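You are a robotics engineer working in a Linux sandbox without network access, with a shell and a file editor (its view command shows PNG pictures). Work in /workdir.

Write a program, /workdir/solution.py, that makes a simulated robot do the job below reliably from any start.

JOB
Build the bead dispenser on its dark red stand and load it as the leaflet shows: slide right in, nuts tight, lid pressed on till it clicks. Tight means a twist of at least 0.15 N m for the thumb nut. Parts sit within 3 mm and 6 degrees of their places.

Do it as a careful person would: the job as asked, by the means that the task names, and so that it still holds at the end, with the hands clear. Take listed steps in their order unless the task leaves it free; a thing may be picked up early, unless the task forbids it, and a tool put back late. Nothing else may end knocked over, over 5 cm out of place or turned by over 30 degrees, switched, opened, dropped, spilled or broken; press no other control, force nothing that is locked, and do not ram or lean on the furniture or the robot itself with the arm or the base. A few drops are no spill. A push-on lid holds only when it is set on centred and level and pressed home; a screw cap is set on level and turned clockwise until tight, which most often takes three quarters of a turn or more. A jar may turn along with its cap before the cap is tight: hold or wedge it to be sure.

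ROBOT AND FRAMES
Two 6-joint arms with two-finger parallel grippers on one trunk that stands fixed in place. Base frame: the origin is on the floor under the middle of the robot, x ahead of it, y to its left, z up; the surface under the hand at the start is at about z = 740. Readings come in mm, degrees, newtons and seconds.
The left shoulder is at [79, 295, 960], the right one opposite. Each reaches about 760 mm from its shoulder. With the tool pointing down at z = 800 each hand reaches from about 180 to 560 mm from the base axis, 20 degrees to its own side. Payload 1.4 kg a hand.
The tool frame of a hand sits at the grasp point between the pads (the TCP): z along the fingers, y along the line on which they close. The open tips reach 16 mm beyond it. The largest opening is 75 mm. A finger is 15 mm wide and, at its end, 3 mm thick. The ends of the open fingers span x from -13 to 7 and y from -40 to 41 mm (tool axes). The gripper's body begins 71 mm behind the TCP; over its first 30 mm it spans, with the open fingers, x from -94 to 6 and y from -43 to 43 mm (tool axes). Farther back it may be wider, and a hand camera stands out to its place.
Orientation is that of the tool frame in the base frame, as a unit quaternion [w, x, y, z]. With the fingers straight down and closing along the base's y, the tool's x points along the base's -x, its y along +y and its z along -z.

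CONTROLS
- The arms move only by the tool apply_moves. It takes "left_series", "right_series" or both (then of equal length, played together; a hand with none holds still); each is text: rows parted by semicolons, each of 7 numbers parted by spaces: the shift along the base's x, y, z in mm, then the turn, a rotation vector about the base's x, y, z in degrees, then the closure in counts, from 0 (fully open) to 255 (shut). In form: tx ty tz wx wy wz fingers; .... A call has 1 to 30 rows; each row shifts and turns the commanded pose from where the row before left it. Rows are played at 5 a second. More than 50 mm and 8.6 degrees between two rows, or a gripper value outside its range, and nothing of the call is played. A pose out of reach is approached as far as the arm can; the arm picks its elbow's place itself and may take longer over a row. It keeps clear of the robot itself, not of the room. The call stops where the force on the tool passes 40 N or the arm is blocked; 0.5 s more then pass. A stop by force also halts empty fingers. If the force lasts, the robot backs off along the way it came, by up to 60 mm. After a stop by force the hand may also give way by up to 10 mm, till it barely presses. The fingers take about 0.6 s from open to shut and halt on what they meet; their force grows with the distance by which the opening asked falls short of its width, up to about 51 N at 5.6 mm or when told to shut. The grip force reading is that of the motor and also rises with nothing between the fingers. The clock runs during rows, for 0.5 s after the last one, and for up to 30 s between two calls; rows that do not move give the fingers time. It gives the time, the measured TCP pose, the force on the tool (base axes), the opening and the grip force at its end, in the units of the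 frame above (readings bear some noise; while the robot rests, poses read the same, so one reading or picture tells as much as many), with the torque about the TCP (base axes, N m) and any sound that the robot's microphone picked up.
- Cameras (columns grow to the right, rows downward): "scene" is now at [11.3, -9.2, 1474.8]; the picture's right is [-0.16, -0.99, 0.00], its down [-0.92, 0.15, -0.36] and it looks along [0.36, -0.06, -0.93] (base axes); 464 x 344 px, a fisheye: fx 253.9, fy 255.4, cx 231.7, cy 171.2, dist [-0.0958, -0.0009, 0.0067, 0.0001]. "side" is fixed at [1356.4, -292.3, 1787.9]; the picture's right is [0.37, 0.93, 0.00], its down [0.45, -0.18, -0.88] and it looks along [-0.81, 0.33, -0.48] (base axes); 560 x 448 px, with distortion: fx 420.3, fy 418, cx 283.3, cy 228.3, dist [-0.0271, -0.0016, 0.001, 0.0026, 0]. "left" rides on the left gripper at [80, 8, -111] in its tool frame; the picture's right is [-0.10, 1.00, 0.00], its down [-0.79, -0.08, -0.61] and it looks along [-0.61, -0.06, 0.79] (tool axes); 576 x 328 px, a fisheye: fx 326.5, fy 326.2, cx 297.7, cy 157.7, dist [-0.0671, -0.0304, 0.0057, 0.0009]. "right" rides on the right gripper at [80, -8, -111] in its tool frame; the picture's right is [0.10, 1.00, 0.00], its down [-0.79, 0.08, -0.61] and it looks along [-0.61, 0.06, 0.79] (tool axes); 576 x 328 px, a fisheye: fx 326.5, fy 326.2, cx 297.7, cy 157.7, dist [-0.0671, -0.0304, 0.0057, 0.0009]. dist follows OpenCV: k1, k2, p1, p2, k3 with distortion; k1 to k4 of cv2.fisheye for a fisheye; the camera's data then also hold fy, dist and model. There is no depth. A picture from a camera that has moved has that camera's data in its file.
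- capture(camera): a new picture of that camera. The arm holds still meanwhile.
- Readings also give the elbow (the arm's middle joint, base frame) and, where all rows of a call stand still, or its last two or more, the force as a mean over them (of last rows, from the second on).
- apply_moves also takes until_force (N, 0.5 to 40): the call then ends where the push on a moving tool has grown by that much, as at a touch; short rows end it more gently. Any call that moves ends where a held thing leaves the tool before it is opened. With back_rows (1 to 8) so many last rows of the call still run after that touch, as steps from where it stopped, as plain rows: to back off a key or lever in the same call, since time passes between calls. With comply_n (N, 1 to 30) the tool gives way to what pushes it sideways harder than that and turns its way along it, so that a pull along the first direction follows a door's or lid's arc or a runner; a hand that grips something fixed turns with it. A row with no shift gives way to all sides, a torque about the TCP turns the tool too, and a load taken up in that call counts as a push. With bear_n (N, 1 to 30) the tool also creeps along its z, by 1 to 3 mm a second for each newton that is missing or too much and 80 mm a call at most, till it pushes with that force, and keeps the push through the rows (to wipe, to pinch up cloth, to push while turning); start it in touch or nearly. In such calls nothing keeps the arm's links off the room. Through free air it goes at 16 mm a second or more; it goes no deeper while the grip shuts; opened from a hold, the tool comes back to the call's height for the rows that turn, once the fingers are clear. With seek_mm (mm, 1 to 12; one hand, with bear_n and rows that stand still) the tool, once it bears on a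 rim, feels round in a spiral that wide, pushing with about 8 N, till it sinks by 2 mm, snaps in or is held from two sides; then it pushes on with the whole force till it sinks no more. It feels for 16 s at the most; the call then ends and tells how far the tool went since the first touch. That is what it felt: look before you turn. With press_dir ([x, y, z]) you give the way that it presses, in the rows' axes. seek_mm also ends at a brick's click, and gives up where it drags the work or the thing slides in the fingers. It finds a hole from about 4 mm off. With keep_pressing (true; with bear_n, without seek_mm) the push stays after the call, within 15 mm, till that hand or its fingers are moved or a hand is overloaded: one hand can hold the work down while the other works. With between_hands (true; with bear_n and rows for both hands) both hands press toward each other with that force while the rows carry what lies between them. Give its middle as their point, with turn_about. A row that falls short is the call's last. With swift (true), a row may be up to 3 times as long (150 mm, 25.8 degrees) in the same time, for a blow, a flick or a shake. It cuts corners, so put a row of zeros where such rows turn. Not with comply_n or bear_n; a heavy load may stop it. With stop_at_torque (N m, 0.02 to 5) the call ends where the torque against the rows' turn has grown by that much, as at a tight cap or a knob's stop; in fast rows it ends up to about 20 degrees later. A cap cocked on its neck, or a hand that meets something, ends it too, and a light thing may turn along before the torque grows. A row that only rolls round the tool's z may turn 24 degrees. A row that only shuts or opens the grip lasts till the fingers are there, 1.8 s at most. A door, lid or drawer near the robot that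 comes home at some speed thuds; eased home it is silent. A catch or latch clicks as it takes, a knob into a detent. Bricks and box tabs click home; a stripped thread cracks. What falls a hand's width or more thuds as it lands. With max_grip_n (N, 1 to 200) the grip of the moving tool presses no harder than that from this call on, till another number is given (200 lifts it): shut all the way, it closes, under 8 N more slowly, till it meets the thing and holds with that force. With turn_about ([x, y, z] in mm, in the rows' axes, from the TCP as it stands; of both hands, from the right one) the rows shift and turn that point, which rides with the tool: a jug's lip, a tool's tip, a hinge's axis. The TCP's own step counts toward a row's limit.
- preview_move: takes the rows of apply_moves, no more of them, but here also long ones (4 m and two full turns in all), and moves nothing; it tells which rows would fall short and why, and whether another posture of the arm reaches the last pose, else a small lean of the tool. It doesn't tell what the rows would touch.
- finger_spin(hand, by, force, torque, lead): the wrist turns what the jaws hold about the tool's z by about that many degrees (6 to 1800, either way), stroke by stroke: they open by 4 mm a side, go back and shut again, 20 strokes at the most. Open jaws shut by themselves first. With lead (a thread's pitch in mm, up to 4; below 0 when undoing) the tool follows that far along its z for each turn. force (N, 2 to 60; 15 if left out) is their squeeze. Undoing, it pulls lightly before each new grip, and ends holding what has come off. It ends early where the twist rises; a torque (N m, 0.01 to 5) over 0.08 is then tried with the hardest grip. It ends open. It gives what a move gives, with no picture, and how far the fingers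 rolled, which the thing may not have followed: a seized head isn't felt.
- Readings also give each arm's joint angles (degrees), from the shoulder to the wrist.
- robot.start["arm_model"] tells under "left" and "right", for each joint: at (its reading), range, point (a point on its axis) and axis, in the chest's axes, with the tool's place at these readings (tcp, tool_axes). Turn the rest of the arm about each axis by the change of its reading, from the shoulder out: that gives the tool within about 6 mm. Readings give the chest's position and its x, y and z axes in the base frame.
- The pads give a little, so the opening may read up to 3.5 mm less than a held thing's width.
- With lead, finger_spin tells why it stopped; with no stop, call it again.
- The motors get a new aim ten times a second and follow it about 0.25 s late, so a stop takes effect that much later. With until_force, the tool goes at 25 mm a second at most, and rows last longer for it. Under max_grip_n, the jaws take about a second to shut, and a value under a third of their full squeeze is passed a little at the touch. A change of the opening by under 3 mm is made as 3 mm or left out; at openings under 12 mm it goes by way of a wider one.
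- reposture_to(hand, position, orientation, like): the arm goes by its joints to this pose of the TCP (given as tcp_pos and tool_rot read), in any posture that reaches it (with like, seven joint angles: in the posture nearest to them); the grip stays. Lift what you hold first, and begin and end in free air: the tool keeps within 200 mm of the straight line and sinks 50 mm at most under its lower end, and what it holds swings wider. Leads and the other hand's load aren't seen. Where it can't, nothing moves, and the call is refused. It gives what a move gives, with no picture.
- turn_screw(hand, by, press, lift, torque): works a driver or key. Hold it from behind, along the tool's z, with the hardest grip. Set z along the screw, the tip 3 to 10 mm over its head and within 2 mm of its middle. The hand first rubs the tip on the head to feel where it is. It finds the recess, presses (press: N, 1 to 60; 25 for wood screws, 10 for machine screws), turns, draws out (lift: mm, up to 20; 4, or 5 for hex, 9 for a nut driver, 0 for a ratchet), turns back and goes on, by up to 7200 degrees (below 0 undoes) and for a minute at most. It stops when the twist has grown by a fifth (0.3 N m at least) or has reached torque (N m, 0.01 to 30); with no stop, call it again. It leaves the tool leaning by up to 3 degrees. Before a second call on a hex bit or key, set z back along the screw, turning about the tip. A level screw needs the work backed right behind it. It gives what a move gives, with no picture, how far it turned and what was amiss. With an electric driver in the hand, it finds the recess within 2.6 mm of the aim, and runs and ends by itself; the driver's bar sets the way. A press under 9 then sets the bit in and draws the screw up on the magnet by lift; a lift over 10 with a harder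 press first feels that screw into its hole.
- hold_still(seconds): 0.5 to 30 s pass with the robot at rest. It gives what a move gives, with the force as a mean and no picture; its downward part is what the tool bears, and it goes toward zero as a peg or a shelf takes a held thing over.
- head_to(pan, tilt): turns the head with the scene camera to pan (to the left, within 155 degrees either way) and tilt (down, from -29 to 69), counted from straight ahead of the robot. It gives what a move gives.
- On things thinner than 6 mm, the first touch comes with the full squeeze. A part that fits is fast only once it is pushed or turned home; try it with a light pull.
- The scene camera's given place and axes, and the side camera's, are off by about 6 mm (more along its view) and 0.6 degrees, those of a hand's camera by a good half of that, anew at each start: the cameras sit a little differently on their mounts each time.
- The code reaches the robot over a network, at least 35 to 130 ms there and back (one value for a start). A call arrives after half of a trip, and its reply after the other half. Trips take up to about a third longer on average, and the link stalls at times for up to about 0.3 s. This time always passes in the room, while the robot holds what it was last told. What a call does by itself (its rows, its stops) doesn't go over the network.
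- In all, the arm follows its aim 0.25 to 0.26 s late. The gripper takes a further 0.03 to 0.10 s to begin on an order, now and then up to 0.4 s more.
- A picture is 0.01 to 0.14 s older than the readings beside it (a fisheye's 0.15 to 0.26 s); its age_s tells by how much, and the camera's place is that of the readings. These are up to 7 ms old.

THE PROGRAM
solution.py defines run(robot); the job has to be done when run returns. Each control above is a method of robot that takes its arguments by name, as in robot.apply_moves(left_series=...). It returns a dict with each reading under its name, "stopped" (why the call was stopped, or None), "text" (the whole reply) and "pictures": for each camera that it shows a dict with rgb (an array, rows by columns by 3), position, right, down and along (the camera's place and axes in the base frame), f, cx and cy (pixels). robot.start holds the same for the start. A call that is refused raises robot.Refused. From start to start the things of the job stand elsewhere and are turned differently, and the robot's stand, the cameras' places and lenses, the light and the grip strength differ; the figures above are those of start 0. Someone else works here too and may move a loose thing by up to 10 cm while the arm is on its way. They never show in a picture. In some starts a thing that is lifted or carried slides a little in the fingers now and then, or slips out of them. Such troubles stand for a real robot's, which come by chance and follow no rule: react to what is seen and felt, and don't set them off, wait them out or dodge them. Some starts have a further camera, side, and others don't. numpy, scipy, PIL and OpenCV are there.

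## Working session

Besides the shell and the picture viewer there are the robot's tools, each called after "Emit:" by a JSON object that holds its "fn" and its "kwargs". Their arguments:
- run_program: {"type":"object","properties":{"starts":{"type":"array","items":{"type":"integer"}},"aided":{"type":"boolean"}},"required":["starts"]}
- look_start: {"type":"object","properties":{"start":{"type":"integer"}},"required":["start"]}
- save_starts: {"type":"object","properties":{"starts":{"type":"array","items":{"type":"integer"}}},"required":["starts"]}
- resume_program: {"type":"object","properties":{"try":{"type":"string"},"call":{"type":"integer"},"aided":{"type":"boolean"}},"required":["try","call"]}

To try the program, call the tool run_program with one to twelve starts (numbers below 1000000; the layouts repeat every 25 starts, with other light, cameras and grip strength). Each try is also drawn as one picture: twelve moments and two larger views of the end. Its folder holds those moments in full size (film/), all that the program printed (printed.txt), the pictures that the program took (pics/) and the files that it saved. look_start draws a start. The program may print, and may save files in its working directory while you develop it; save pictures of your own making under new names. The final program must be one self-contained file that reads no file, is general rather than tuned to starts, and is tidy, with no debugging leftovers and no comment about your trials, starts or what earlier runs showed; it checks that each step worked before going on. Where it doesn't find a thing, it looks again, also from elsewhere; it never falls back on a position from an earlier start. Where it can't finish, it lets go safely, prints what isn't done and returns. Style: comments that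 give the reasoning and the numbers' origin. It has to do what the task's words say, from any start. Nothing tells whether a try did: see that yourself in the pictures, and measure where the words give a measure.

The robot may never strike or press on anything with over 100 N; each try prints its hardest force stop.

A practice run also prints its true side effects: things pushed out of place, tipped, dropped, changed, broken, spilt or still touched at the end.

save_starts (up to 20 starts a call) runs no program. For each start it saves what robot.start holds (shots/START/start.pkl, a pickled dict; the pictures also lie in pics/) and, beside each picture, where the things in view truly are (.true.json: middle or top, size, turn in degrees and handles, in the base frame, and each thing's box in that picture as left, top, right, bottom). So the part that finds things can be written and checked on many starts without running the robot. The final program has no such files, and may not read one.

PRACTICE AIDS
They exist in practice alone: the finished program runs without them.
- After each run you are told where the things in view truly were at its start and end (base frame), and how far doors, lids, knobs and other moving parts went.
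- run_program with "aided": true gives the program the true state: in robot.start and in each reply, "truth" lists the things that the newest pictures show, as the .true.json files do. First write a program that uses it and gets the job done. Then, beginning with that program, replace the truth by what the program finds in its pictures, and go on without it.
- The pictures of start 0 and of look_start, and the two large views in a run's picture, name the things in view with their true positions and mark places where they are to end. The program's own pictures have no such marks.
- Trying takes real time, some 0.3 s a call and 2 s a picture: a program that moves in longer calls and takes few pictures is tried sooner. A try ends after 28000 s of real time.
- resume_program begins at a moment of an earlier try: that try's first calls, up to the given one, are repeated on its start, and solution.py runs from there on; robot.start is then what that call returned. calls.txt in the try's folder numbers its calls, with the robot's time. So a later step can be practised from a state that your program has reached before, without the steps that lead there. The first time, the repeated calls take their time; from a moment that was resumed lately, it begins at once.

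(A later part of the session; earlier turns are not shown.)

```bash
cd /workdir; cat src/a_geom.py src/b_shapes.py
```

```text
"""Builds the bead dispenser on its stand and loads it, in the leaflet's order.

Steps: slide, cover, two thumb nuts, catch cup, tube, three beads, lid.

The arms' readings are off by millimetres and degrees, while the fits have
about half a millimetre of play. So the stand, which is screwed to the table,
serves as a calibration target: every part is found, gripped and lined up by
fitting its outline in the hand cameras' pictures. The stand often lies beyond
the reach of a hand that points straight down, so grips lean; a part is set
down with the lean that it was picked up with and so stays level.

Units are mm and degrees. Poses are 4x4 matrices, in the base frame unless
said otherwise. The sizes of the stand, the parts and the hand were measured
by fitting their outlines in pictures from several sides.
"""
import collections
import functools
import itertools
import time

import cv2
import numpy as np
from scipy.optimize import least_squares
from scipy.spatial import ConvexHull
from scipy.spatial.transform import Rotation

TABLE = 740.0
UP = np.array([0.0, 0.0, 1.0])


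# ------------------------------------------------------------------ geometry

def rot(vector):
    return Rotation.from_rotvec(np.radians(vector)).as_matrix()


def rotvec(R):
    return np.degrees(Rotation.from_matrix(R).as_rotvec())


def pose(p=(0, 0, 0), R=np.eye(3)):
    p, R = np.asarray(p, float), np.asarray(R, float)
    T = np.zeros(np.broadcast_shapes(p.shape[:-1], R.shape[:-2]) + (4, 4))
    T[..., :3, :3], T[..., :3, 3], T[..., 3, 3] = R, p, 1
    return T


def upright(p, yaw=0.0):
    return pose(p, rot(np.multiply.outer(yaw, UP)))


def inv(T):
    return np.linalg.inv(T)


def apply(T, points):
    return np.asarray(points, float) @ np.swapaxes(T[..., :3, :3], -1, -2) + (
        T[..., None, :3, 3] if T.ndim > 2 else T[:3, 3])


def shifted(T, by):
    return pose(by) @ T


def twist(x, centre):
    """A turn by x[3:] about `centre`, then a shift by x[:3]."""
    R = rot(x[3:])
    return pose(x[:3] + centre - R @ centre, R)


def difference(A, B):
    """The shift and the turn that take pose B to pose A."""
    return np.r_[A[:3, 3] - B[:3, 3], rotvec(A[:3, :3] @ B[:3, :3].T)]


def nudged(T, x):
    return twist(np.asarray(x, float), T[:3, 3]) @ T


def yaw_of(T):
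    return np.degrees(np.arctan2(T[1, 0], T[0, 0]))


def tilt_of(T):
    return np.degrees(np.arccos(np.clip(T[2, 2], -1, 1)))


def wrap(angle, period=360.0):
    return (angle + period / 2) % period - period / 2


def norm(v):
    v = np.asarray(v)
    return np.sqrt(np.einsum("...i,...i", v, v))


def ramp(x, zero, one):
    return np.clip((x - zero) / (one - zero), 0, 1)


# ---------------------------------------------------------------- kinematics
# Link sizes and joint ranges are those of robot.start["arm_model"], turned to
# all-zero readings. The "hand frame" has the tool's axes, but its origin is
# the pinch point, 8 mm beyond the TCP: the parts are only 13 to 20 mm high,
# and so they are held half way between the TCP and the fingertips.

SIDE = {"left": 1, "right": -1}
PINCH = pose([0, 0, 8.0])
JOINT_LOW = np.array([-148.0, -88, 2, -88, 2, -118])
JOINT_HIGH = np.array([173.0, 118, 175, 88, 178, 118])
UPPER_ARM, FOREARM, WRIST_LINK = 264.0, np.hypot(60, 245), 74.0
WRIST_IN_HAND = np.array([-44.0, 0, -174.3])


def shoulder(side):
    return np.array([60.0, 300.0 * SIDE[side], 960.0])


def forward(side, q):
    """The hand frame at joint angles q."""
    s = SIDE[side]
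    points = shoulder(side) + [[0, 0, 0], [20, 0, 0], [20, 0, 264], [-40, 0, 509],
                               [-40, 0, 583], [-40, 0, 583]]
    axes = np.array([[0, 0, -s], [0, 1, 0], [0, 1, 0], [0, 1, 0], [-s, 0, 0], [0, 1, 0]])
    T = np.eye(4)
    for point, R in zip(points, rot(axes * np.asarray(q)[:, None])):
        T = T @ pose(point - R @ point, R)
    R = np.array([[1.0, 0, 0], [0, 0, -s], [0, s, 0]])
    return T @ pose(points[5] - R @ WRIST_IN_HAND, R)


def joints(side, T):
    """Joint angles for one or many hand poses; out of reach the elbow is straight."""
    x, z = T[..., :3, 0], T[..., :3, 2]
    wrist = T[..., :3, 3] + T[..., :3, :3] @ WRIST_IN_HAND - shoulder(side)
    azimuth = np.arctan2(wrist[..., 1], wrist[..., 0])
    out = np.stack([np.cos(azimuth), np.sin(azimuth), 0 * azimuth], -1)
    pitch = np.arctan2((z * out).sum(-1), z[..., 2]) % (2 * np.pi)
    sideways = np.arcsin(np.clip((z * np.cross(UP, out)).sum(-1), -1, 1))
    r = norm(wrist[..., :2]) - 20 - WRIST_LINK * np.sin(pitch)
    h = wrist[..., 2] - WRIST_LINK * np.cos(pitch)
    c = (r * r + h * h - UPPER_ARM ** 2 - FOREARM ** 2) / (2 * UPPER_ARM * FOREARM)
    bend = np.arccos(np.clip(c, -1, 1))
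    q2 = np.arctan2(r, h) - np.arctan2(FOREARM * np.sin(bend), UPPER_ARM + FOREARM * np.cos(bend))
    q3 = bend + np.arctan2(60, 245)
    x0 = out * np.cos(pitch)[..., None] - UP * np.sin(pitch)[..., None]
    roll = np.arctan2((x * np.cross(z, x0)).sum(-1), (x * x0).sum(-1))
    s = SIDE[side]
    return np.degrees(np.stack([-s * azimuth, q2, q3, pitch - q2 - q3,
                                np.pi / 2 + s * sideways, -s * roll], -1))


def hand_at(point, yaw, lean):
    """Hand pose with level jaws, fingers leaning from straight down toward `yaw`."""
    yaw, lean = np.broadcast_arrays(np.asarray(yaw, float), np.asarray(lean, float))
    turn = rot(np.multiply.outer(yaw, UP)) @ rot(np.multiply.outer(lean, [0, -1.0, 0]))
    return pose(point, turn @ np.diag([-1.0, 1, -1]))


def bearing(side, point):
    d = np.asarray(point)[:2] - shoulder(side)[:2]
    return np.degrees(np.arctan2(d[1], d[0]))


def radius(side, point):
    return norm(np.asarray(point)[..., :2] - shoulder(side)[:2])


# -------------------------------------------------------------------- shapes
# A shape is a set of convex solids, each of one colour, and of edges. Edge
# samples are rows of point, tangent and a flag: a crease (1) shows even with
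# the same colour on both sides; other edges count only where colours differ.

NOTHING, RED, WOOD, PURPLE, GREEN, DARK, BRASS, WHITE, CLEAR, HAND = range(10)
FACETS = 24


def solid(planes):
    """Pads a convex solid's planes (outward normal, offset) to a common count."""
    planes = np.asarray(planes, float)
    return planes[np.minimum(np.arange(FACETS + 2), len(planes) - 1)]


def box(x0, x1, y0, y1, z0, z1):
    return solid([[-1, 0, 0, x0], [1, 0, 0, -x1], [0, -1, 0, y0],
                  [0, 1, 0, -y1], [0, 0, -1, z0], [0, 0, 1, -z1]])


def cylinder(r, z0, z1, x=0.0, y=0.0, taper=0.0):
    """An upright cylinder; with `taper` its radius shrinks by that much toward the top."""
    a = np.arange(FACETS) * 2 * np.pi / FACETS
    c, s, k = np.cos(a), np.sin(a), taper / (z1 - z0)
    return solid(np.vstack([np.c_[c, s, k + 0 * a, -0.996 * r - c * x - s * y - k * z0],
                            [[0, 0, -1, z0], [0, 0, 1, -z1]]]))


def hull(points):
    return solid(np.unique(ConvexHull(points).equations.round(5), axis=0))


def line(a, b, n, trim=3.0, crease=0):
    a, b = np.array(a, float), np.array(b, float)
    t = (b - a) / norm(b - a)
    along = np.linspace(trim, norm(b - a) - trim, n)
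    return np.c_[a + along[:, None] * t, np.tile([*t, crease], (n, 1))]


def outline(corners, z, trim=3.0, crease=0):
    sides = zip(corners, corners[1:] + corners[:1])
    return np.vstack([line((*a, z), (*b, z), 3 + int(norm(np.subtract(a, b)) / 7), trim, crease)
                      for a, b in sides])


def corners_of(x0, x1, y0, y1):
    return [(x0, y0), (x1, y0), (x1, y1), (x0, y1)]


def circle(r, z, x=0.0, y=0.0, n=36, crease=0):
    a = np.arange(n) * 2 * np.pi / n
    c, s = np.cos(a), np.sin(a)
    return np.c_[x + r * c, y + r * s, z + 0 * a, -s, c, 0 * a, crease + 0 * a]


class Shape:
    """Solids and edges in a frame of their own, with z = 0 at the underside."""

    def __init__(self):
        self.solids, self.colours, self.edges, self.rounds, self.ball = [], [], [], [], None

    def block(self, colour, x0, x1, y0, y1, z0, z1, trim=3.0):
        self.add(colour, box(x0, x1, y0, y1, z0, z1))
        corners = corners_of(x0, x1, y0, y1)
        self.edges += [outline(corners, z0, trim), outline(corners, z1, trim)]
        if z1 - z0 > 15:
            self.edges += [line((*c, z0), (*c, z1), int((z1 - z0) / 5)) for c in corners]
        return self

    def round(self, colour, r, z0, z1, x=0.0, y=0.0, crease=0):
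        self.add(colour, cylinder(r, z0, z1, x, y))
        n = 40 if r > 9 else 20 if r > 5 else 10
        self.edges += [circle(r, z0, x, y, n, crease), circle(r, z1, x, y, n, crease)]
        self.rounds.append((r, z0, z1, x, y))
        return self

    def bevel(self, colour, r, z0, z1, taper, crease=0):
        self.edges.append(circle(r - taper, z1, crease=crease))
        return self.add(colour, cylinder(r, z0, z1, taper=taper))

    def rim(self, r, z):
        self.edges.append(circle(r, z, n=28, crease=1))
        return self

    def hole(self, r, z, x=0.0, y=0.0):
        self.edges.append(circle(r, z, x, y, 28 if r > 9 else 12))
        return self.add(DARK, cylinder(r, z - 0.1, z + 0.05, x, y))

    def add(self, colour, planes):
        self.solids.append(planes)
        self.colours.append(colour)
        return self

    def joined(self, other, offset):
        """This shape with another one set on it."""
        new = Shape()
        new.solids = self.solids + [s @ pose(-np.array(offset)) for s in other.solids]
        new.colours = self.colours + other.colours
        new.edges = self.edges + [e + [*offset, 0, 0, 0, 0] for e in other.edges]
        x, y, z = offset
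        new.rounds = self.rounds + [np.add(r, (0, z, z, x, y)) for r in other.rounds]
        return new

    def seen_from(self, eye):
        """Edge samples and solids; round things' flanks depend on the viewpoint."""
        edges, solids, colours = list(self.edges), list(self.solids), list(self.colours)
        for r, z0, z1, x, y in self.rounds:
            d = eye[:2] - [x, y]
            spread = np.arccos(min(1.0, r / max(norm(d), 1e-6)))
            for a in np.arctan2(d[1], d[0]) + np.array([spread, -spread]):
                foot = (x + r * np.cos(a), y + r * np.sin(a))
                edges.append(line((*foot, z0), (*foot, z1), 2 + int((z1 - z0) / 4), 1.0))
        if self.ball:
            # A ball looks like a disc that faces the eye.
            r = self.ball
            d = norm(eye - r * UP)
            z = (eye - r * UP) / d
            x = np.cross(z, [0.6, 0.8, 0.0])
            x /= norm(x)
            T = pose(r * UP + z * r * r / d, np.c_[x, np.cross(z, x), z])
            rim = circle(r * np.sqrt(1 - (r / d) ** 2), 0)
            edges.append(np.c_[apply(T, rim[:, :3]), rim[:, 3:6] @ T[:3, :3].T, rim[:, 6]])
            solids.append(cylinder(r, -0.1, 0.1) @ inv(T))
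            colours.append(PURPLE)
        return np.vstack(edges), np.array(solids), colours


# The stand's frame: origin on the table under the middle of the block, x along
# the channel toward its open end, y away from the side with the chute.
BOARD_TOP, CHANNEL_FLOOR, BLOCK_TOP, COVER_TOP, STUD_TOP = 4.0, 60.0, 81.7, 87.7, 98.0
STUDS = ((45.0, 28.0), (-45.0, -28.0))
RING = (33.7, -75.7)
SLIDE_HOME, TUBE_TOP, LID_HOME = 17.0, COVER_TOP + 82, COVER_TOP + 76.2
NUT_STARTED, BEAD = 5.3, 9.7    # a nut's height where its thread starts; a bead's radius


def stand_shape():
    s = Shape()
    s.add(WOOD, box(-75, 75, -107.8, 49.8, 0, BOARD_TOP))
    s.edges.append(outline(corners_of(-75, 75, -107.8, 49.8), BOARD_TOP, 4))
    s.add(RED, box(-59.8, 59.8, -39.8, 39.8, BOARD_TOP, CHANNEL_FLOOR))
    for wall in ((-59.8, 59.8, -39.8, -17.5), (-59.8, 59.8, 17.5, 39.8), (-59.8, -50.3, -20, 20)):
        s.add(RED, box(*wall, CHANNEL_FLOOR, BLOCK_TOP))
    corners = corners_of(-59.8, 59.8, -39.8, 39.8)
    channel = [(59.8, 17.5), (-50.3, 17.5), (-50.3, -17.5), (59.8, -17.5)]
    s.edges += [outline(corners, BOARD_TOP, 4), outline(corners, BLOCK_TOP - 0.2)]
    s.edges += [line((*a, BLOCK_TOP - 0.2), (*b, BLOCK_TOP - 0.2), 10, 4, crease=1)
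                for a, b in zip(channel, channel[1:])]
    s.edges += [line((*c, BOARD_TOP), (*c, BLOCK_TOP), 14, 4) for c in corners]
    s.add(PURPLE, box(20.5, 47.5, -53, -30, BOARD_TOP, 30))
    for x, y in STUDS:
        s.round(WHITE, 3, BLOCK_TOP, STUD_TOP, x, y)
    return s.hole(11.6, CHANNEL_FLOOR, 34.0)


def slide_shape():
    s = Shape().block(WOOD, -67.4, 67.4, -16.9, 16.9, 0, 21.4).hole(11.3, 21.4, -17.5)
    return s.round(PURPLE, 7.8, 27.5, 35.8, 56.5).add(PURPLE, cylinder(6.5, 21.4, 37, 56.5))


def cover_shape():
    s = Shape().block(PURPLE, -58, 58, -40, 40, 0, 6, trim=8).round(PURPLE, 17.8, 6, 20.6)
    return s.hole(14.2, 20.6).rim(17.79, 20.6)


def nut_shape():
    return Shape().round(BRASS, 10.75, 5.45, 13.9).round(BRASS, 6.95, 0, 5.45).hole(3.13, 13.9).rim(10.74, 13.9)


def cup_shape():
    return Shape().round(GREEN, 22, 0, 18.1).rim(19.3, 18.1)


def tube_shape():
    return Shape().round(CLEAR, 13.8, 0, 70.9).round(WHITE, 20, 70.9, 76.2).round(WHITE, 17.4, 76.2, 82).rim(14.9, 82)


def lid_shape():
    return Shape().round(PURPLE, 20.6, 0, 10.6).bevel(PURPLE, 20.6, 10.6, 12.9, 1.5, crease=1)


def bead_shape():
    s = Shape()
    s.ball = BEAD
    return s


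def finger_shape(opening):
    """The fingers' outline from the hand camera, in the hand frame."""
    s = Shape()
    for side in (1, -1):
        def at(x, out, z):
            return x, side * (opening / 2 + out), z - PINCH[2, 3]
        s.edges += [line(at(6.6, 2.6, 12.4), at(6.6, 5.4, -3), 10, 0, 1),
                    line(at(6.6, 6.85, -12), at(6.6, 11.6, -24), 6, 0, 1),
                    line(at(-19.85, 0.6, 0), at(-33.8, 0.6, -22), 12, 0, 1),
                    line(at(6.1, 0.6, 13.9), at(6.1, 1.2, 13.9), 4, 0, 1)]
    return s.add(HAND, box(0, 1, 0, 1, -400, -399))


@functools.lru_cache(maxsize=64)
def hand_solids(opening):
    """What the hand hides from its own camera, 1.5 mm larger all round."""
    solids = [box(-94, 8.5, -70, 70, -110, -62)]
    profile = ((8.5, -1.2, 17), (8.5, 4, 17), (-5, -1.2, 17), (-5, 4, 17), (-21, -1.2, 1),
               (8.5, -1.2, -60), (8.5, 24, -60), (8.5, 22, -40), (-62, -1.2, -60), (-62, 22, -60))
    for side in (1, -1):
        solids.append(hull([(x, side * (opening / 2 + out), z - PINCH[2, 3])
                            for x, out, z in profile]))
    return np.array(solids)


SHAPES = {"slide": slide_shape(), "cover": cover_shape(), "nut": nut_shape(), "cup": cup_shape(),
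          "tube": tube_shape(), "bead": bead_shape(), "lid": lid_shape(),
          "rest": Shape().block(WOOD, -75, 75, -25, 25, 0, 12)}
```

```bash
cd /workdir; cat src/c_vision.py
```

```text
# -------------------------------------------------------------------- vision

def first_hits(rays, solids):
    """Which solid each unit ray from the origin meets first (-1: none), and how far off."""
    planes = np.float32(solids.swapaxes(0, 1))
    slope = (planes[..., :3].reshape(-1, 3) @ np.float32(rays.T)).reshape(*planes.shape[:2], -1)
    t = -planes[..., 3:] / (slope + 1e-12)
    enter = (t * (slope < 0)).max(0)
    distance = np.where(enter < np.where(slope < 0, np.inf, t).min(0), enter, np.inf)
    nearest = distance.min(0)
    return np.where(np.isfinite(nearest), distance.argmin(0), -1), nearest


def sample(image, uv, how=cv2.INTER_LINEAR):
    uv = uv.astype(np.float32)
    return cv2.remap(image, uv[..., 0], uv[..., 1], how, borderMode=cv2.BORDER_REPLICATE)


class Lens:
    """The fisheye model of the head and hand cameras, in camera axes."""

    def __init__(self, picture):
        self.f = np.array([picture["f"], picture.get("fy", picture["f"])])
        self.centre = np.array([picture["cx"], picture["cy"]])
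        self.k = np.r_[np.asarray(picture.get("dist", [0] * 4), float)[3::-1], 1.0]
        self.size = np.array(picture["rgb"].shape[1::-1])

    def project(self, points):
        r = np.maximum(norm(points[..., :2]), 1e-9)
        angle = np.minimum(np.arctan2(r, points[..., 2]), 1.25)
        scale = angle * np.polyval(self.k, angle ** 2) / r
        return self.centre + self.f * points[..., :2] * scale[..., None]

    def rays(self, uv):
        xy = (uv - self.centre) / self.f
        angle = d = np.maximum(norm(xy), 1e-9)
        for _ in range(10):
            angle = np.minimum(d / np.polyval(self.k, angle ** 2), 1.3)
        return np.concatenate([xy * (np.sin(angle) / d)[..., None], np.cos(angle)[..., None]], -1)

    def coarse_rays(self):
        return self.rays(np.stack(np.meshgrid(*[np.arange(0.0, n, 4) for n in self.size]), -1))

    def shows(self, points, border=4):
        # Beyond 58 degrees off the axis the lens is dark and smeared.
        uv = self.project(points)
        return (((uv > border) & (uv < self.size - 1 - border)).all(-1)
                & (points[..., 2] > np.cos(np.radians(58)) * norm(points)))


def camera_pose(picture):
    u, _, v = np.linalg.svd(np.array([picture["right"], picture["down"], picture["along"]]).T)
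    return pose(picture["position"], u @ v)


class Fit:
    """A fitted pose, the share of the outline that was found, and its covariance."""

    def __init__(self, T, score=0.0, count=0, cov=None):
        self.T, self.score, self.count, self.cov = T, score, count, cov


class View:
    """One picture, with its camera's pose and the solids that block its sight."""

    # Brightness, red against green and blue against yellow. Colour counts for
    # more than brightness, so that shadows make weaker edges than things do.
    MIX = np.array([[0.33, 0.33, 0.33], [0.9, -0.9, 0], [-0.45, -0.45, 0.9]], np.float32)

    def __init__(self, picture, T, hand=None, opening=0.0):
        self.lens, self.T, self.hand, self.opening = Lens(picture), T, hand, opening
        rgb = cv2.GaussianBlur(picture["rgb"].astype(np.float32) / 255, (0, 0), 0.6)
        self.mixed = rgb @ self.MIX.T
        hue, saturation, value = cv2.split(cv2.cvtColor(rgb, cv2.COLOR_RGB2HSV))
        self.vivid = saturation * value / (value + 0.04)

        def tint(middle, half, pale, full):
            return ramp(np.abs(wrap(hue - middle)), half + 10, half) * ramp(self.vivid, pale, full)

        # How much each pixel looks like each colour. Hues hold under any light;
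        # glare only makes things paler. Brass, white and clear things have no map.
        self.looks = np.zeros((HAND + 1,) + hue.shape, np.float32)
        self.looks[RED] = tint(351, 13, 0.2, 0.42)
        self.looks[WOOD] = tint(38, 16, 0.12, 0.32)
        self.looks[PURPLE] = tint(278, 24, 0.08, 0.26)
        # The catch cup's green has a hue near 150, that of the capsule cups near 130.
        self.looks[GREEN] = tint(150, 30, 0.2, 0.42) * ramp(hue, 122, 146)
        self.looks[DARK] = -np.log(self.mixed[..., 0] + 0.05) / 0.8

    def move_to(self, T):
        """Takes T as the camera's pose; the hand goes along."""
        if self.hand is not None:
            self.hand = T @ inv(self.T) @ self.hand
        self.T = T

    def surroundings(self, others=()):
        """Solids in camera axes, and colours, of the hand and of (shape, pose) pairs."""
        solids, colours = [np.zeros((0, FACETS + 2, 4))], []
        if self.hand is not None:
            solids.append(hand_solids(self.opening) @ inv(self.hand) @ self.T)
            colours += [HAND] * len(solids[-1])
        for shape, T in others:
            local = inv(T) @ self.T
            _, own, own_colours = shape.seen_from(local[:3, 3])
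            solids.append(own @ local)
            colours += own_colours
        return np.concatenate(solids), colours

    def scene(self, shape, T, around):
        """A shape's edges (own frame); all solids (camera axes), its own first;
        their colours, with that of the void at the end; and which are its own."""
        local = inv(T) @ self.T
        edges, solids, colours = shape.seen_from(local[:3, 3])
        own = np.arange(len(colours) + len(around[1]) + 1) < len(colours)
        return edges, np.concatenate([solids @ local, around[0]]), np.array(colours + around[1] + [NOTHING]), own

    def in_picture(self, edges, T):
        """Pixels and pixel normals of edge samples."""
        local = inv(self.T) @ T
        uv = self.lens.project(apply(local, edges[:, :3]))
        along = self.lens.project(apply(local, edges[:, :3] + 0.5 * edges[:, 3:6])) - uv
        return uv, along[:, ::-1] * [1, -1] / (norm(along)[:, None] + 1e-9)

    def visible_edges(self, shape, T, around):
        """The edge samples in sight, and the colours due on their two sides."""
        edges, solids, colours, own = self.scene(shape, T, around)
        points = apply(inv(self.T) @ T, edges[:, :3])
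        keep = self.lens.shows(points)
        edges, points = edges[keep], points[keep]
        uv, normal = self.in_picture(edges, T)
        rays = self.lens.rays(np.concatenate([uv - 0.6 * normal, uv + 0.6 * normal]))
        hit, distance = (a.reshape(2, -1) for a in first_hits(rays, solids))
        sides, covered = colours[hit], distance < norm(points) - 2.5
        # In sight: one side at least lies open, and nothing else is in front on either.
        keep = ~covered.all(0) & ~(covered & ~own[hit]).any(0) & (sides != HAND).all(0)
        keep &= (sides[0] != sides[1]) | (edges[:, 6] > 0)
        return edges[keep], sides[:, keep]

    def find_edges(self, uv, normal, sides, spread):
        """Offset along its normal, in pixels, of the likeliest edge; and its weight."""
        reach = np.ceil(2.5 * spread + 3)
        steps = np.arange(-reach, reach + 0.1, 0.5)
        grid = uv[:, None] + steps[:, None] * normal[:, None]
        along = 1.2 * (normal[:, ::-1] * [1, -1])[:, None]
        profile = sum(sample(self.mixed, grid + k * along, cv2.INTER_CUBIC) for k in (-1, 0, 1)) / 3
        strength = norm(profile[:, 6:-2] - profile[:, 2:-6])
        strength /= 0.7 * profile[..., 0].mean(1, keepdims=True) + 0.15
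        # An edge is likelier where the expected colours lie on the expected sides.
        agree = np.zeros_like(strength)
        for colour in set(sides.ravel()) - {NOTHING, WHITE, CLEAR, BRASS}:
            look = sample(self.looks[colour], grid)
            sign = (sides[1] == colour).astype(float) - (sides[0] == colour)
            agree += sign[:, None] * (look[:, 8:] - look[:, :-8])
        plain = (sides[0] == sides[1]) | np.isin(sides, (WHITE, CLEAR, BRASS)).any(0)
        agree = np.clip(2 * agree + np.where(plain, 0.7, 0.25)[:, None], 0, 1)
        steps, inner = steps[5:-5], strength[:, 1:-1]
        peak = (inner >= strength[:, :-2]) & (inner > strength[:, 2:])
        merit = peak * ramp(inner, 0.02, 0.4) ** 0.5 * agree[:, 1:-1] * np.exp(-0.5 * (steps / spread) ** 2)
        i, j = np.arange(len(uv)), merit.argmax(1)
        a, b, c = strength[i, j], strength[i, j + 1], strength[i, j + 2]
        weight = ramp(b, 0.03, 0.12) * agree[i, j + 1] * (merit[i, j] > 0)
        offset = steps[j] + 0.25 * (a - c) / np.minimum(a - 2 * b + c, -1e-6)
        return np.where(weight > 0, offset, 0), weight

    def fit(self, shape, T0, doubt, others=(), spread=4.0, centre=None):
        """Fits a shape's outline, starting at the pose T0.

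        `doubt` gives the standard deviations of T0 along and about the base
        axes (turning about `centre`), or its covariance; `spread` is the likely
        error in pixels.
        """
        centre = T0[:3, 3] if centre is None else centre
        around, prior = self.surroundings(others), np.linalg.inv(doubt if np.ndim(doubt) > 1 else np.diag(np.square(doubt)))
        x, T = np.zeros(6), T0
        spreads = [s for s in (16, 11, 8, 5.5, 4, 3, 2) if s <= spread] + [1.5, 1.2, 1.0]
        for k, s in enumerate(spreads):
            if k % 3 == 0 or k == len(spreads) - 1:
                edges, sides = self.visible_edges(shape, T, around)
            if len(edges) < 8:
                return Fit(T0)
            uv, normal = self.in_picture(edges, T)
            offset, weight = self.find_edges(uv, normal, sides, s)
            points, to_camera = apply(T, edges[:, :3]), inv(self.T)
            moves = [np.broadcast_to(a, points.shape) for a in np.eye(3)]
            moves += [np.cross(np.radians(a), points - centre - x[:3]) for a in np.eye(3)]
            J = np.stack([((self.lens.project(apply(to_camera, points + 0.01 * m)) - uv) * normal).sum(1)
                          for m in moves], 1) / 0.01
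            step = np.zeros(6)
            for k in range(5):
                # Cauchy weights let stray edges fade; a sample is good to about s pixels.
                w = weight / (1 + ((offset - J @ step) / ((0.5 if k else 2) * s)) ** 2) / s ** 2
                H = J.T @ (J * w[:, None]) + prior
                step = np.linalg.solve(H, J.T @ (w * offset) - prior @ x)
            x = x + step
            T = twist(x, centre) @ T0
        score = (weight * (np.abs(offset - J @ step) < 0.9)).mean()
        return Fit(T, score, len(edges), np.linalg.inv(H))

    def fit_around(self, shape, T0, doubt, shifts, others=(), spread=4.0, centre=None):
        """The best of the fits that start `shifts` mm to either side across the line of sight."""
        best = Fit(T0)
        for a, b in sorted(itertools.product(shifts, shifts), key=norm):
            start = shifted(T0, self.T[:3, :2] @ [a, b])
            found = self.fit(shape, start, doubt, others, spread, centre)
            if found.score * found.count ** 0.5 > 1.03 * best.score * best.count ** 0.5:
                best = found
            if best.score > 0.8:
                break
        return best

    def colour_match(self, shape, T, colour, others=()):
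        """How much the shape's visible area looks like `colour`, how much the band
        around it does, and which share of the area is in sight."""
        edges, solids, colours, own = self.scene(shape, T, self.surroundings(others))
        uv = self.lens.project(apply(inv(self.T) @ T, edges[:, :3]))
        low, high = uv.min(0), uv.max(0)
        pad = 0.12 * (high - low).max() + 2
        grid = np.stack(np.meshgrid(*np.linspace(low - pad, high + pad, 26).T), -1)
        rays = self.lens.rays(grid.reshape(-1, 2))
        alone = first_hits(rays, solids[own[:-1]])[0]
        hit, shown = first_hits(rays, solids)[0], self.lens.shows(rays, 1)
        look = sample(self.looks[colour], grid).ravel()
        inside = shown & own[hit] & (colours[hit] == colour)
        outside = shown & (alone < 0) & ~np.isin(colours[hit], (colour, HAND))
        return (look[inside].sum() / max(inside.sum(), 1), look[outside].sum() / max(outside.sum(), 1),
                inside.sum() / max((colours[alone] == colour).sum(), 1))

    def expected(self, others):
        """The colour that known things give every fourth pixel; HAND also beyond the lens's rim."""
        solids, colours = self.surroundings(others)
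        rays = self.lens.coarse_rays()
        hit = np.array([first_hits(row, solids)[0] for row in rays])
        return np.where(self.lens.shows(rays, 1), np.array(colours + [NOTHING])[hit], HAND)

    def at(self, image, points, shrunk=1):
        """One of the view's images, read where the points show."""
        return sample(image, self.lens.project(apply(inv(self.T), points))[None] / shrunk)[0]

    def on_level(self, uv, z):
        """Where the pixels' rays meet the level z."""
        rays = self.lens.rays(np.asarray(uv, float)) @ self.T[:3, :3].T
        return self.T[:3, 3] + rays * ((z - self.T[2, 3]) / np.minimum(rays[..., 2:], -1e-3))
```

```bash
cd /workdir; cat src/d_arm.py src/e_plan.py
```

```text
# ---------------------------------------------------------------------- arms

class Stuck(Exception):
    """A step can't be finished."""


class Lost(Exception):
    """A part isn't where it was thought to be: moved, missed or dropped."""

    def __init__(self, part, why):
        super().__init__(f"{part.kind}: {why}")
        self.part = part


def between(side, A, B, step, straight=True):
    """Hand poses from A (left out) to B, on a straight line or by the joints.

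    They lie at most `step` mm apart, and turn by a degree per 4.5 mm of that.
    """
    d, qa, qb = difference(B, A), joints(side, A), joints(side, B)
    n = 1
    while True:
        shares = np.arange(1, n + 1) / n
        poses = [nudged(A, d * t) if straight else forward(side, qa + (qb - qa) * t) for t in shares]
        steps = np.array([difference(b, a) for a, b in zip([A] + poses, poses)])
        excess = max(norm(steps[:, :3]).max() / step, norm(steps[:, 3:]).max() / min(8, step / 4.5))
        if excess <= 1:
            return poses
        n = max(n + 1, int(n * excess))


def closure_for(opening):
    return int(round(np.clip(255 * (1 - opening / 75), 0, 255)))


class Arm:
    """One arm: what it was told, what it reads and where the hand truly is.

    The true hand follows from the readings by six joint offsets and a shift of
    the arm's base, which are fitted to sightings of the stand, and by the play
    in the first joint. That leaves about 1 mm; the last picture corrects it.
    """

    # Spread of the offsets (degrees) and of the shift (mm), and the play to either side.
    SPREAD, PLAY = np.array([1.2, 0.6, 0.6, 2, 2, 3, 16, 14, 4]), 0.12

    def __init__(self, robot, side):
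        self.robot, self.side = robot, side
        self.errors, self.sightings = np.zeros(9), []
        self.slop, self.swing = 0.0, None   # the first joint's place in its play, and its reading
        self.take(robot.start)
        self.aim, self.closure = self.read, 0
        self.bias = np.zeros(6)             # added to commands, against friction and sag
        self.local = np.eye(4)              # the last picture's correction
        self.anchored = False               # whether that comes from the stand
        self.lens = Lens(robot.start["pictures"][side])
        self.nominal = inv(self.read) @ camera_pose(robot.start["pictures"][side])
        self.mount = self.nominal           # the camera's true pose in the hand frame
        self.held = None                    # the part in hand
        self.grasp = np.eye(4)              # its pose there
        self.view = None                    # the last view from this hand

    def take(self, reply, passed=()):
        """Notes a reply's readings; the hand got there through the poses `passed`."""
        w, x, y, z = reply[self.side + "_tool_rot"]
        R = Rotation.from_quat([x, y, z, w]).as_matrix()
        self.read = pose(reply[self.side + "_tcp_pos"], R) @ PINCH
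        self.opening = reply[self.side + "_opening"]
        self.reply = reply
        for swing in joints(self.side, np.array([*passed, self.read]))[:, 0]:
            if self.swing is not None:
                self.slop = np.clip(self.slop - 0.5 * (swing - self.swing), -self.PLAY, self.PLAY)
            self.swing = swing

    def angles(self):
        return joints(self.side, self.read) + [self.slop, 0, 0, 0, 0, 0]

    def model(self, q, errors=None):
        errors = self.errors if errors is None else errors
        return shifted(forward(self.side, q + errors[:6]), errors[6:])

    @property
    def hand(self):
        return self.local @ self.model(self.angles())

    def learn(self, q, hand, fit):
        """Adds a sighting: at the joint angles q, `fit` to the stand put the hand here."""
        # Each counts as good to 1 mm and 0.25 degrees at best, taken at the stand.
        weight = np.linalg.cholesky(np.linalg.inv(fit.cov + np.diag([1, 1, 1, 0.06, 0.06, 0.06]))).T
        self.sightings.append((q, inv(hand) @ fit.T, fit.T, weight))

        def misfits(errors):
            found = [w @ difference(self.model(q, errors) @ seen, stand) for q, seen, stand, w in self.sightings]
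            return np.concatenate([errors / self.SPREAD] + [e / (1 + e @ e / 16) ** 0.25 for e in found])

        self.errors = least_squares(misfits, self.errors, max_nfev=4).x

    def seen_at(self, hand):
        """Takes the hand's true pose from a picture; a held part goes along."""
        self.local = hand @ inv(self.model(self.angles()))
        if self.held:
            self.held.T = hand @ self.grasp

    def unbiased(self, T):
        """The reading at which the true hand is at T."""
        T = shifted(inv(self.local) @ T, -self.errors[6:])
        return forward(self.side, joints(self.side, T) - self.errors[:6])

    def slack(self, T):
        """Degrees left to the nearest joint limit at the true hand poses T.

        The elbow is straight at 14 degrees. Within 10 degrees of that, friction
        reads as tens of newtons, so this counts as the limit; and the bend
        counts by a third, as the last degrees add next to no reach.
        """
        q = joints(self.side, shifted(T, -self.errors[6:])) - self.errors[:6]
        return np.minimum(np.minimum(q - JOINT_LOW, JOINT_HIGH - q).min(-1), (q[..., 2] - 24) / 3)

    def play(self, aims, **options):
        """Plays one row per commanded pose. Returns why it was stopped, or None."""
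        for first in range(0, len(aims), 30):
            rows, part = [], aims[first:first + 30]
            for aim in part:
                step = difference(aim @ inv(PINCH), self.aim @ inv(PINCH))
                rows.append(" ".join(f"{v:.3f}" for v in step) + f" {self.closure}")
                self.aim = aim
            reply = self.robot.apply_moves(**{self.side + "_series": "; ".join(rows)}, **options)
            self.take(reply, [T for T in part if not reply["stopped"] and norm(T[:3, 3] - self.aim[:3, 3]) > 8])
            if reply["stopped"] or "bear_n" in options:
                # After a stop, or after pressing, the command is where the hand has got to.
                self.aim = self.read
            if self.held and ("left the tool" in (reply["stopped"] or "") or self.opening < GRIPS[self.held.kind][1] - 7):
                raise Lost(self.unhand(), "it slipped out of the fingers")
            if reply["stopped"]:
                return reply["stopped"]
        return None

    def unhand(self):
        """Notes that the hand is empty, and gives the part that it held."""
        part, part.T = self.held, self.hand @ self.grasp
        self.held, self.grasp, self.bias = None, np.eye(4), np.zeros(6)
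        return part

    def go(self, *poses, step=12.0, **options):
        """Moves the true hand through poses on straight lines."""
        aims = [self.aim]
        for T in poses:
            aim = nudged(self.unbiased(T) @ self.grasp, self.bias) @ inv(self.grasp)
            aims += between(self.side, aims[-1], aim, step)
        return self.play(aims[1:], **options)

    def settle(self, T, within=0.6, lever=0.0, tries=6):
        """Corrects until the readings put the hand at T, or gives up. Errors are
        taken at the held part, if any; `lever` is how far from there, in mm, a
        turn about the vertical still matters.

        Friction scatters each stop by about 0.5 mm (1 mm in height), so only a
        part of each error is fed back.
        """
        for _ in range(tries):
            error = difference(T @ self.grasp, self.hand @ self.grasp)
            if np.hypot(norm(error[:2]), lever * np.radians(error[5])) < within and abs(error[2]) < 2 * within:
                return True
            self.bias = np.clip(self.bias + 0.6 * error, -6, 6)
            self.go(T)
        return False

    def jaws(self, opening, **options):
        """Sets the opening and waits for the fingers."""
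        self.closure = closure_for(opening)
        return self.play([self.aim] * 2, **options)

    def picture(self):
        """A view from the hand, placed where the hand is thought to be."""
        # A picture is up to 0.26 s old, so the hand rests a little longer first.
        time.sleep(0.25)
        picture = self.robot.capture(camera=self.side)["pictures"][self.side]
        self.read = camera_pose(picture) @ inv(self.nominal)
        self.view = View(picture, self.hand @ self.mount, self.hand, self.opening)
        self.seen_at(self.hand)
        return self.view


# ------------------------------------------------------------------ planning
# Obstacles are upright prisms with rounded corners that stand on the table:
# rows of x, y, yaw, half length, half width, corner radius and top. The hand
# is a set of balls: rows of x, y, z and radius in the hand frame.

def prism(T, x=0.0, y=0.0, half=(0.0, 0.0), corner=0.0, top=0.0):
    p = apply(T, [x, y, top])
    return [p[0], p[1], yaw_of(T), *half, corner, p[2]]


def hand_balls(side, opening):
    # Fingers: x and z from the TCP, and half the thickness there.
    finger = np.array([(5, 12.5, 2), (0, 14, 2), (4, 0, 3), (-10, 0, 3), (3, -11, 4), (-19, -11, 4),
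                       (1, -22, 6), (-14, -22, 6), (-28, -22, 6), (-3, -42, 10), (-26, -42, 10),
                       (-50, -44, 10), (-3, -62, 10), (-68, -54, 10), (-85, -60, 10)], float)
    balls = [(x, s * (opening / 2 + r), z, r) for x, z, r in finger for s in (1, -1)]
    balls += [(x, y, z, 10) for x in (-84, -57, -30, -4) for y in (-36, 0, 36) for z in (-80, -115)]
    # The camera, its stalk and the wrist get a few mm more than their size.
    balls += [(83, 8 * SIDE[side], -115, 22), (55, 0, -125, 18), (25, 0, -130, 18), (-44, 0, -166, 55)]
    return np.array(balls) - [0, 0, PINCH[2, 3], 0]


def gaps(points, prisms, table=True):
    """Distance of each point to the nearest prism or the table."""
    nearest = points[..., 2] - TABLE if table else np.full(points.shape[:-1], 999.0)
    for x, y, yaw, a, b, corner, top in prisms:
        c, s = np.cos(np.radians(yaw)), np.sin(np.radians(yaw))
        dx, dy = points[..., 0] - x, points[..., 1] - y
        u, v = np.abs(c * dx + s * dy) - a, np.abs(c * dy - s * dx) - b
        beside = np.hypot(np.maximum(u, 0), np.maximum(v, 0)) + np.minimum(np.maximum(u, v), 0) - corner
        above = points[..., 2] - top
        nearest = np.minimum(nearest, np.where((beside > 0) & (above > 0), np.hypot(beside, above),
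                                               np.maximum(beside, above)))
    return nearest


def clearance(hands, balls, prisms):
    """The least gap, for each hand pose, between its balls and the obstacles."""
    return (gaps(apply(hands, balls[:, :3]), prisms) - balls[:, 3]).min(-1)


def tip_depth(lean):
    """How far the fingertips reach below the pinch point."""
    c, s = np.cos(np.radians(lean)), np.sin(np.radians(lean))
    return np.maximum(8 * c, 6 * c + 7 * s)


def way_up(arm, T, z):
    """Poses from T up to the height z, drawn in only as far as the reach demands."""
    inward = -upright([0, 0, 0], bearing(arm.side, T[:3, 3]))[:3, 0]
    poses, pull = [T], 0.0
    for rise in np.arange(10, z - T[2, 3] + 10, 10):
        pulls = pull + np.arange(0, 12, 2)
        options = pose(T[:3, 3] + rise * UP + np.outer(pulls, inward), T[:3, :3])
        k = np.argmax(np.minimum(arm.slack(options), 3))
        poses.append(options[k])
        pull = pulls[k]
    return poses


def route(arm, start, goal, balls, prisms):
    """The lowest way that keeps clear, as closely spaced poses; else the clearest."""
    best, ends = None, np.array([start, goal])
    at_ends = np.minimum(clearance(ends, balls, prisms), 25) - 3
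    for z in TABLE + np.array([0, 70, 110, 150, 190, 230, 280]):
        up, down = way_up(arm, start, z), way_up(arm, goal, z)
        path = np.array(up + between(arm.side, up[-1], down[-1], 12, straight=False) + down[-2::-1])
        # 25 mm allow for lag and cut corners; near the ends less has to do.
        away = norm(path[:, None, :3, 3] - ends[:, :3, 3])
        need = np.minimum((at_ends + 0.25 * away).min(1), 25)
        spare = np.minimum(clearance(path, balls, prisms) - need, 10 * arm.slack(path)).min()
        if spare >= 0:
            return path
        if best is None or spare > best[0]:
            best = spare, path
    return best[1]


# Every part is gripped on something round, so the hand may come from any side.
# Per kind: where that lies along the part's x, its width, and the height on the
# part that the fingertips have to stay above.
GRIPS = {"slide": (56.5, 15.8, 21.4), "cover": (0, 35.6, 6.0), "nut": (0, 21.7, 1.0),
         "cup": (0, 44.0, 4.5), "tube": (0, 40.0, 63.5), "bead": (0, 20.0, 2.5), "lid": (0, 41.5, 0.5)}
YAWS, LEANS = np.arange(0, 360, 5), np.arange(0, 51, 5)
HOVER = 40.0


def grip_pose(kind, T, yaw, lean):
    """The hand that grips a part at T; `yaw` counts from the part's own."""
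    x, _, floor = GRIPS[kind]
    height = floor + 1.5 + tip_depth(lean)
    return hand_at(apply(T, [x, 0, 0]) + np.multiply.outer(height, UP), yaw_of(T) + yaw, lean)


def grip_costs(arm, kind, T, prisms, clutter=(), spare=7.0):
    """A cost for each of YAWS by LEANS; infinite where the hand can't get there.

    The jaws are open by `spare` mm a side. Little lean, room at the joints and
    room around the hand all count in a grip's favour.
    """
    yaw, lean = (a.ravel() for a in np.meshgrid(YAWS, LEANS, indexing="ij"))
    hands = grip_pose(kind, T, yaw, lean)
    room = np.minimum(arm.slack(hands), arm.slack(shifted(hands, HOVER * UP)))
    ok = room > 1
    near = [p for p in prisms if norm(p[:2] - T[:2, 3]) < 330]
    balls = hand_balls(arm.side, GRIPS[kind][1] + 2 * spare)
    # The table is allowed for by the grip's height, so the fingertips don't count here.
    points = apply(hands[ok], balls[:, :3])
    gap = np.minimum(gaps(points, near, table=False) - balls[:, 3], np.where(balls[:, 2] < -30,
                     points[..., 2] - TABLE - balls[:, 3], 99)).min(-1)
    cost = np.full(len(yaw), np.inf)
    low = balls[:, 2] > -35
    loose = (gaps(points[:, low], clutter, table=False) - balls[low, 3]).min(-1)
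    cost[ok] = np.where(gap > 0.5, lean[ok] / 10 + 3 * ramp(room[ok], 12, 3.5) + 4 * ramp(gap, 8, 0)
                        + 30 * ramp(room[ok], 3.5, 1) + 4 * ramp(loose, 5, -3), np.inf)
    return cost.reshape(len(YAWS), len(LEANS))
```

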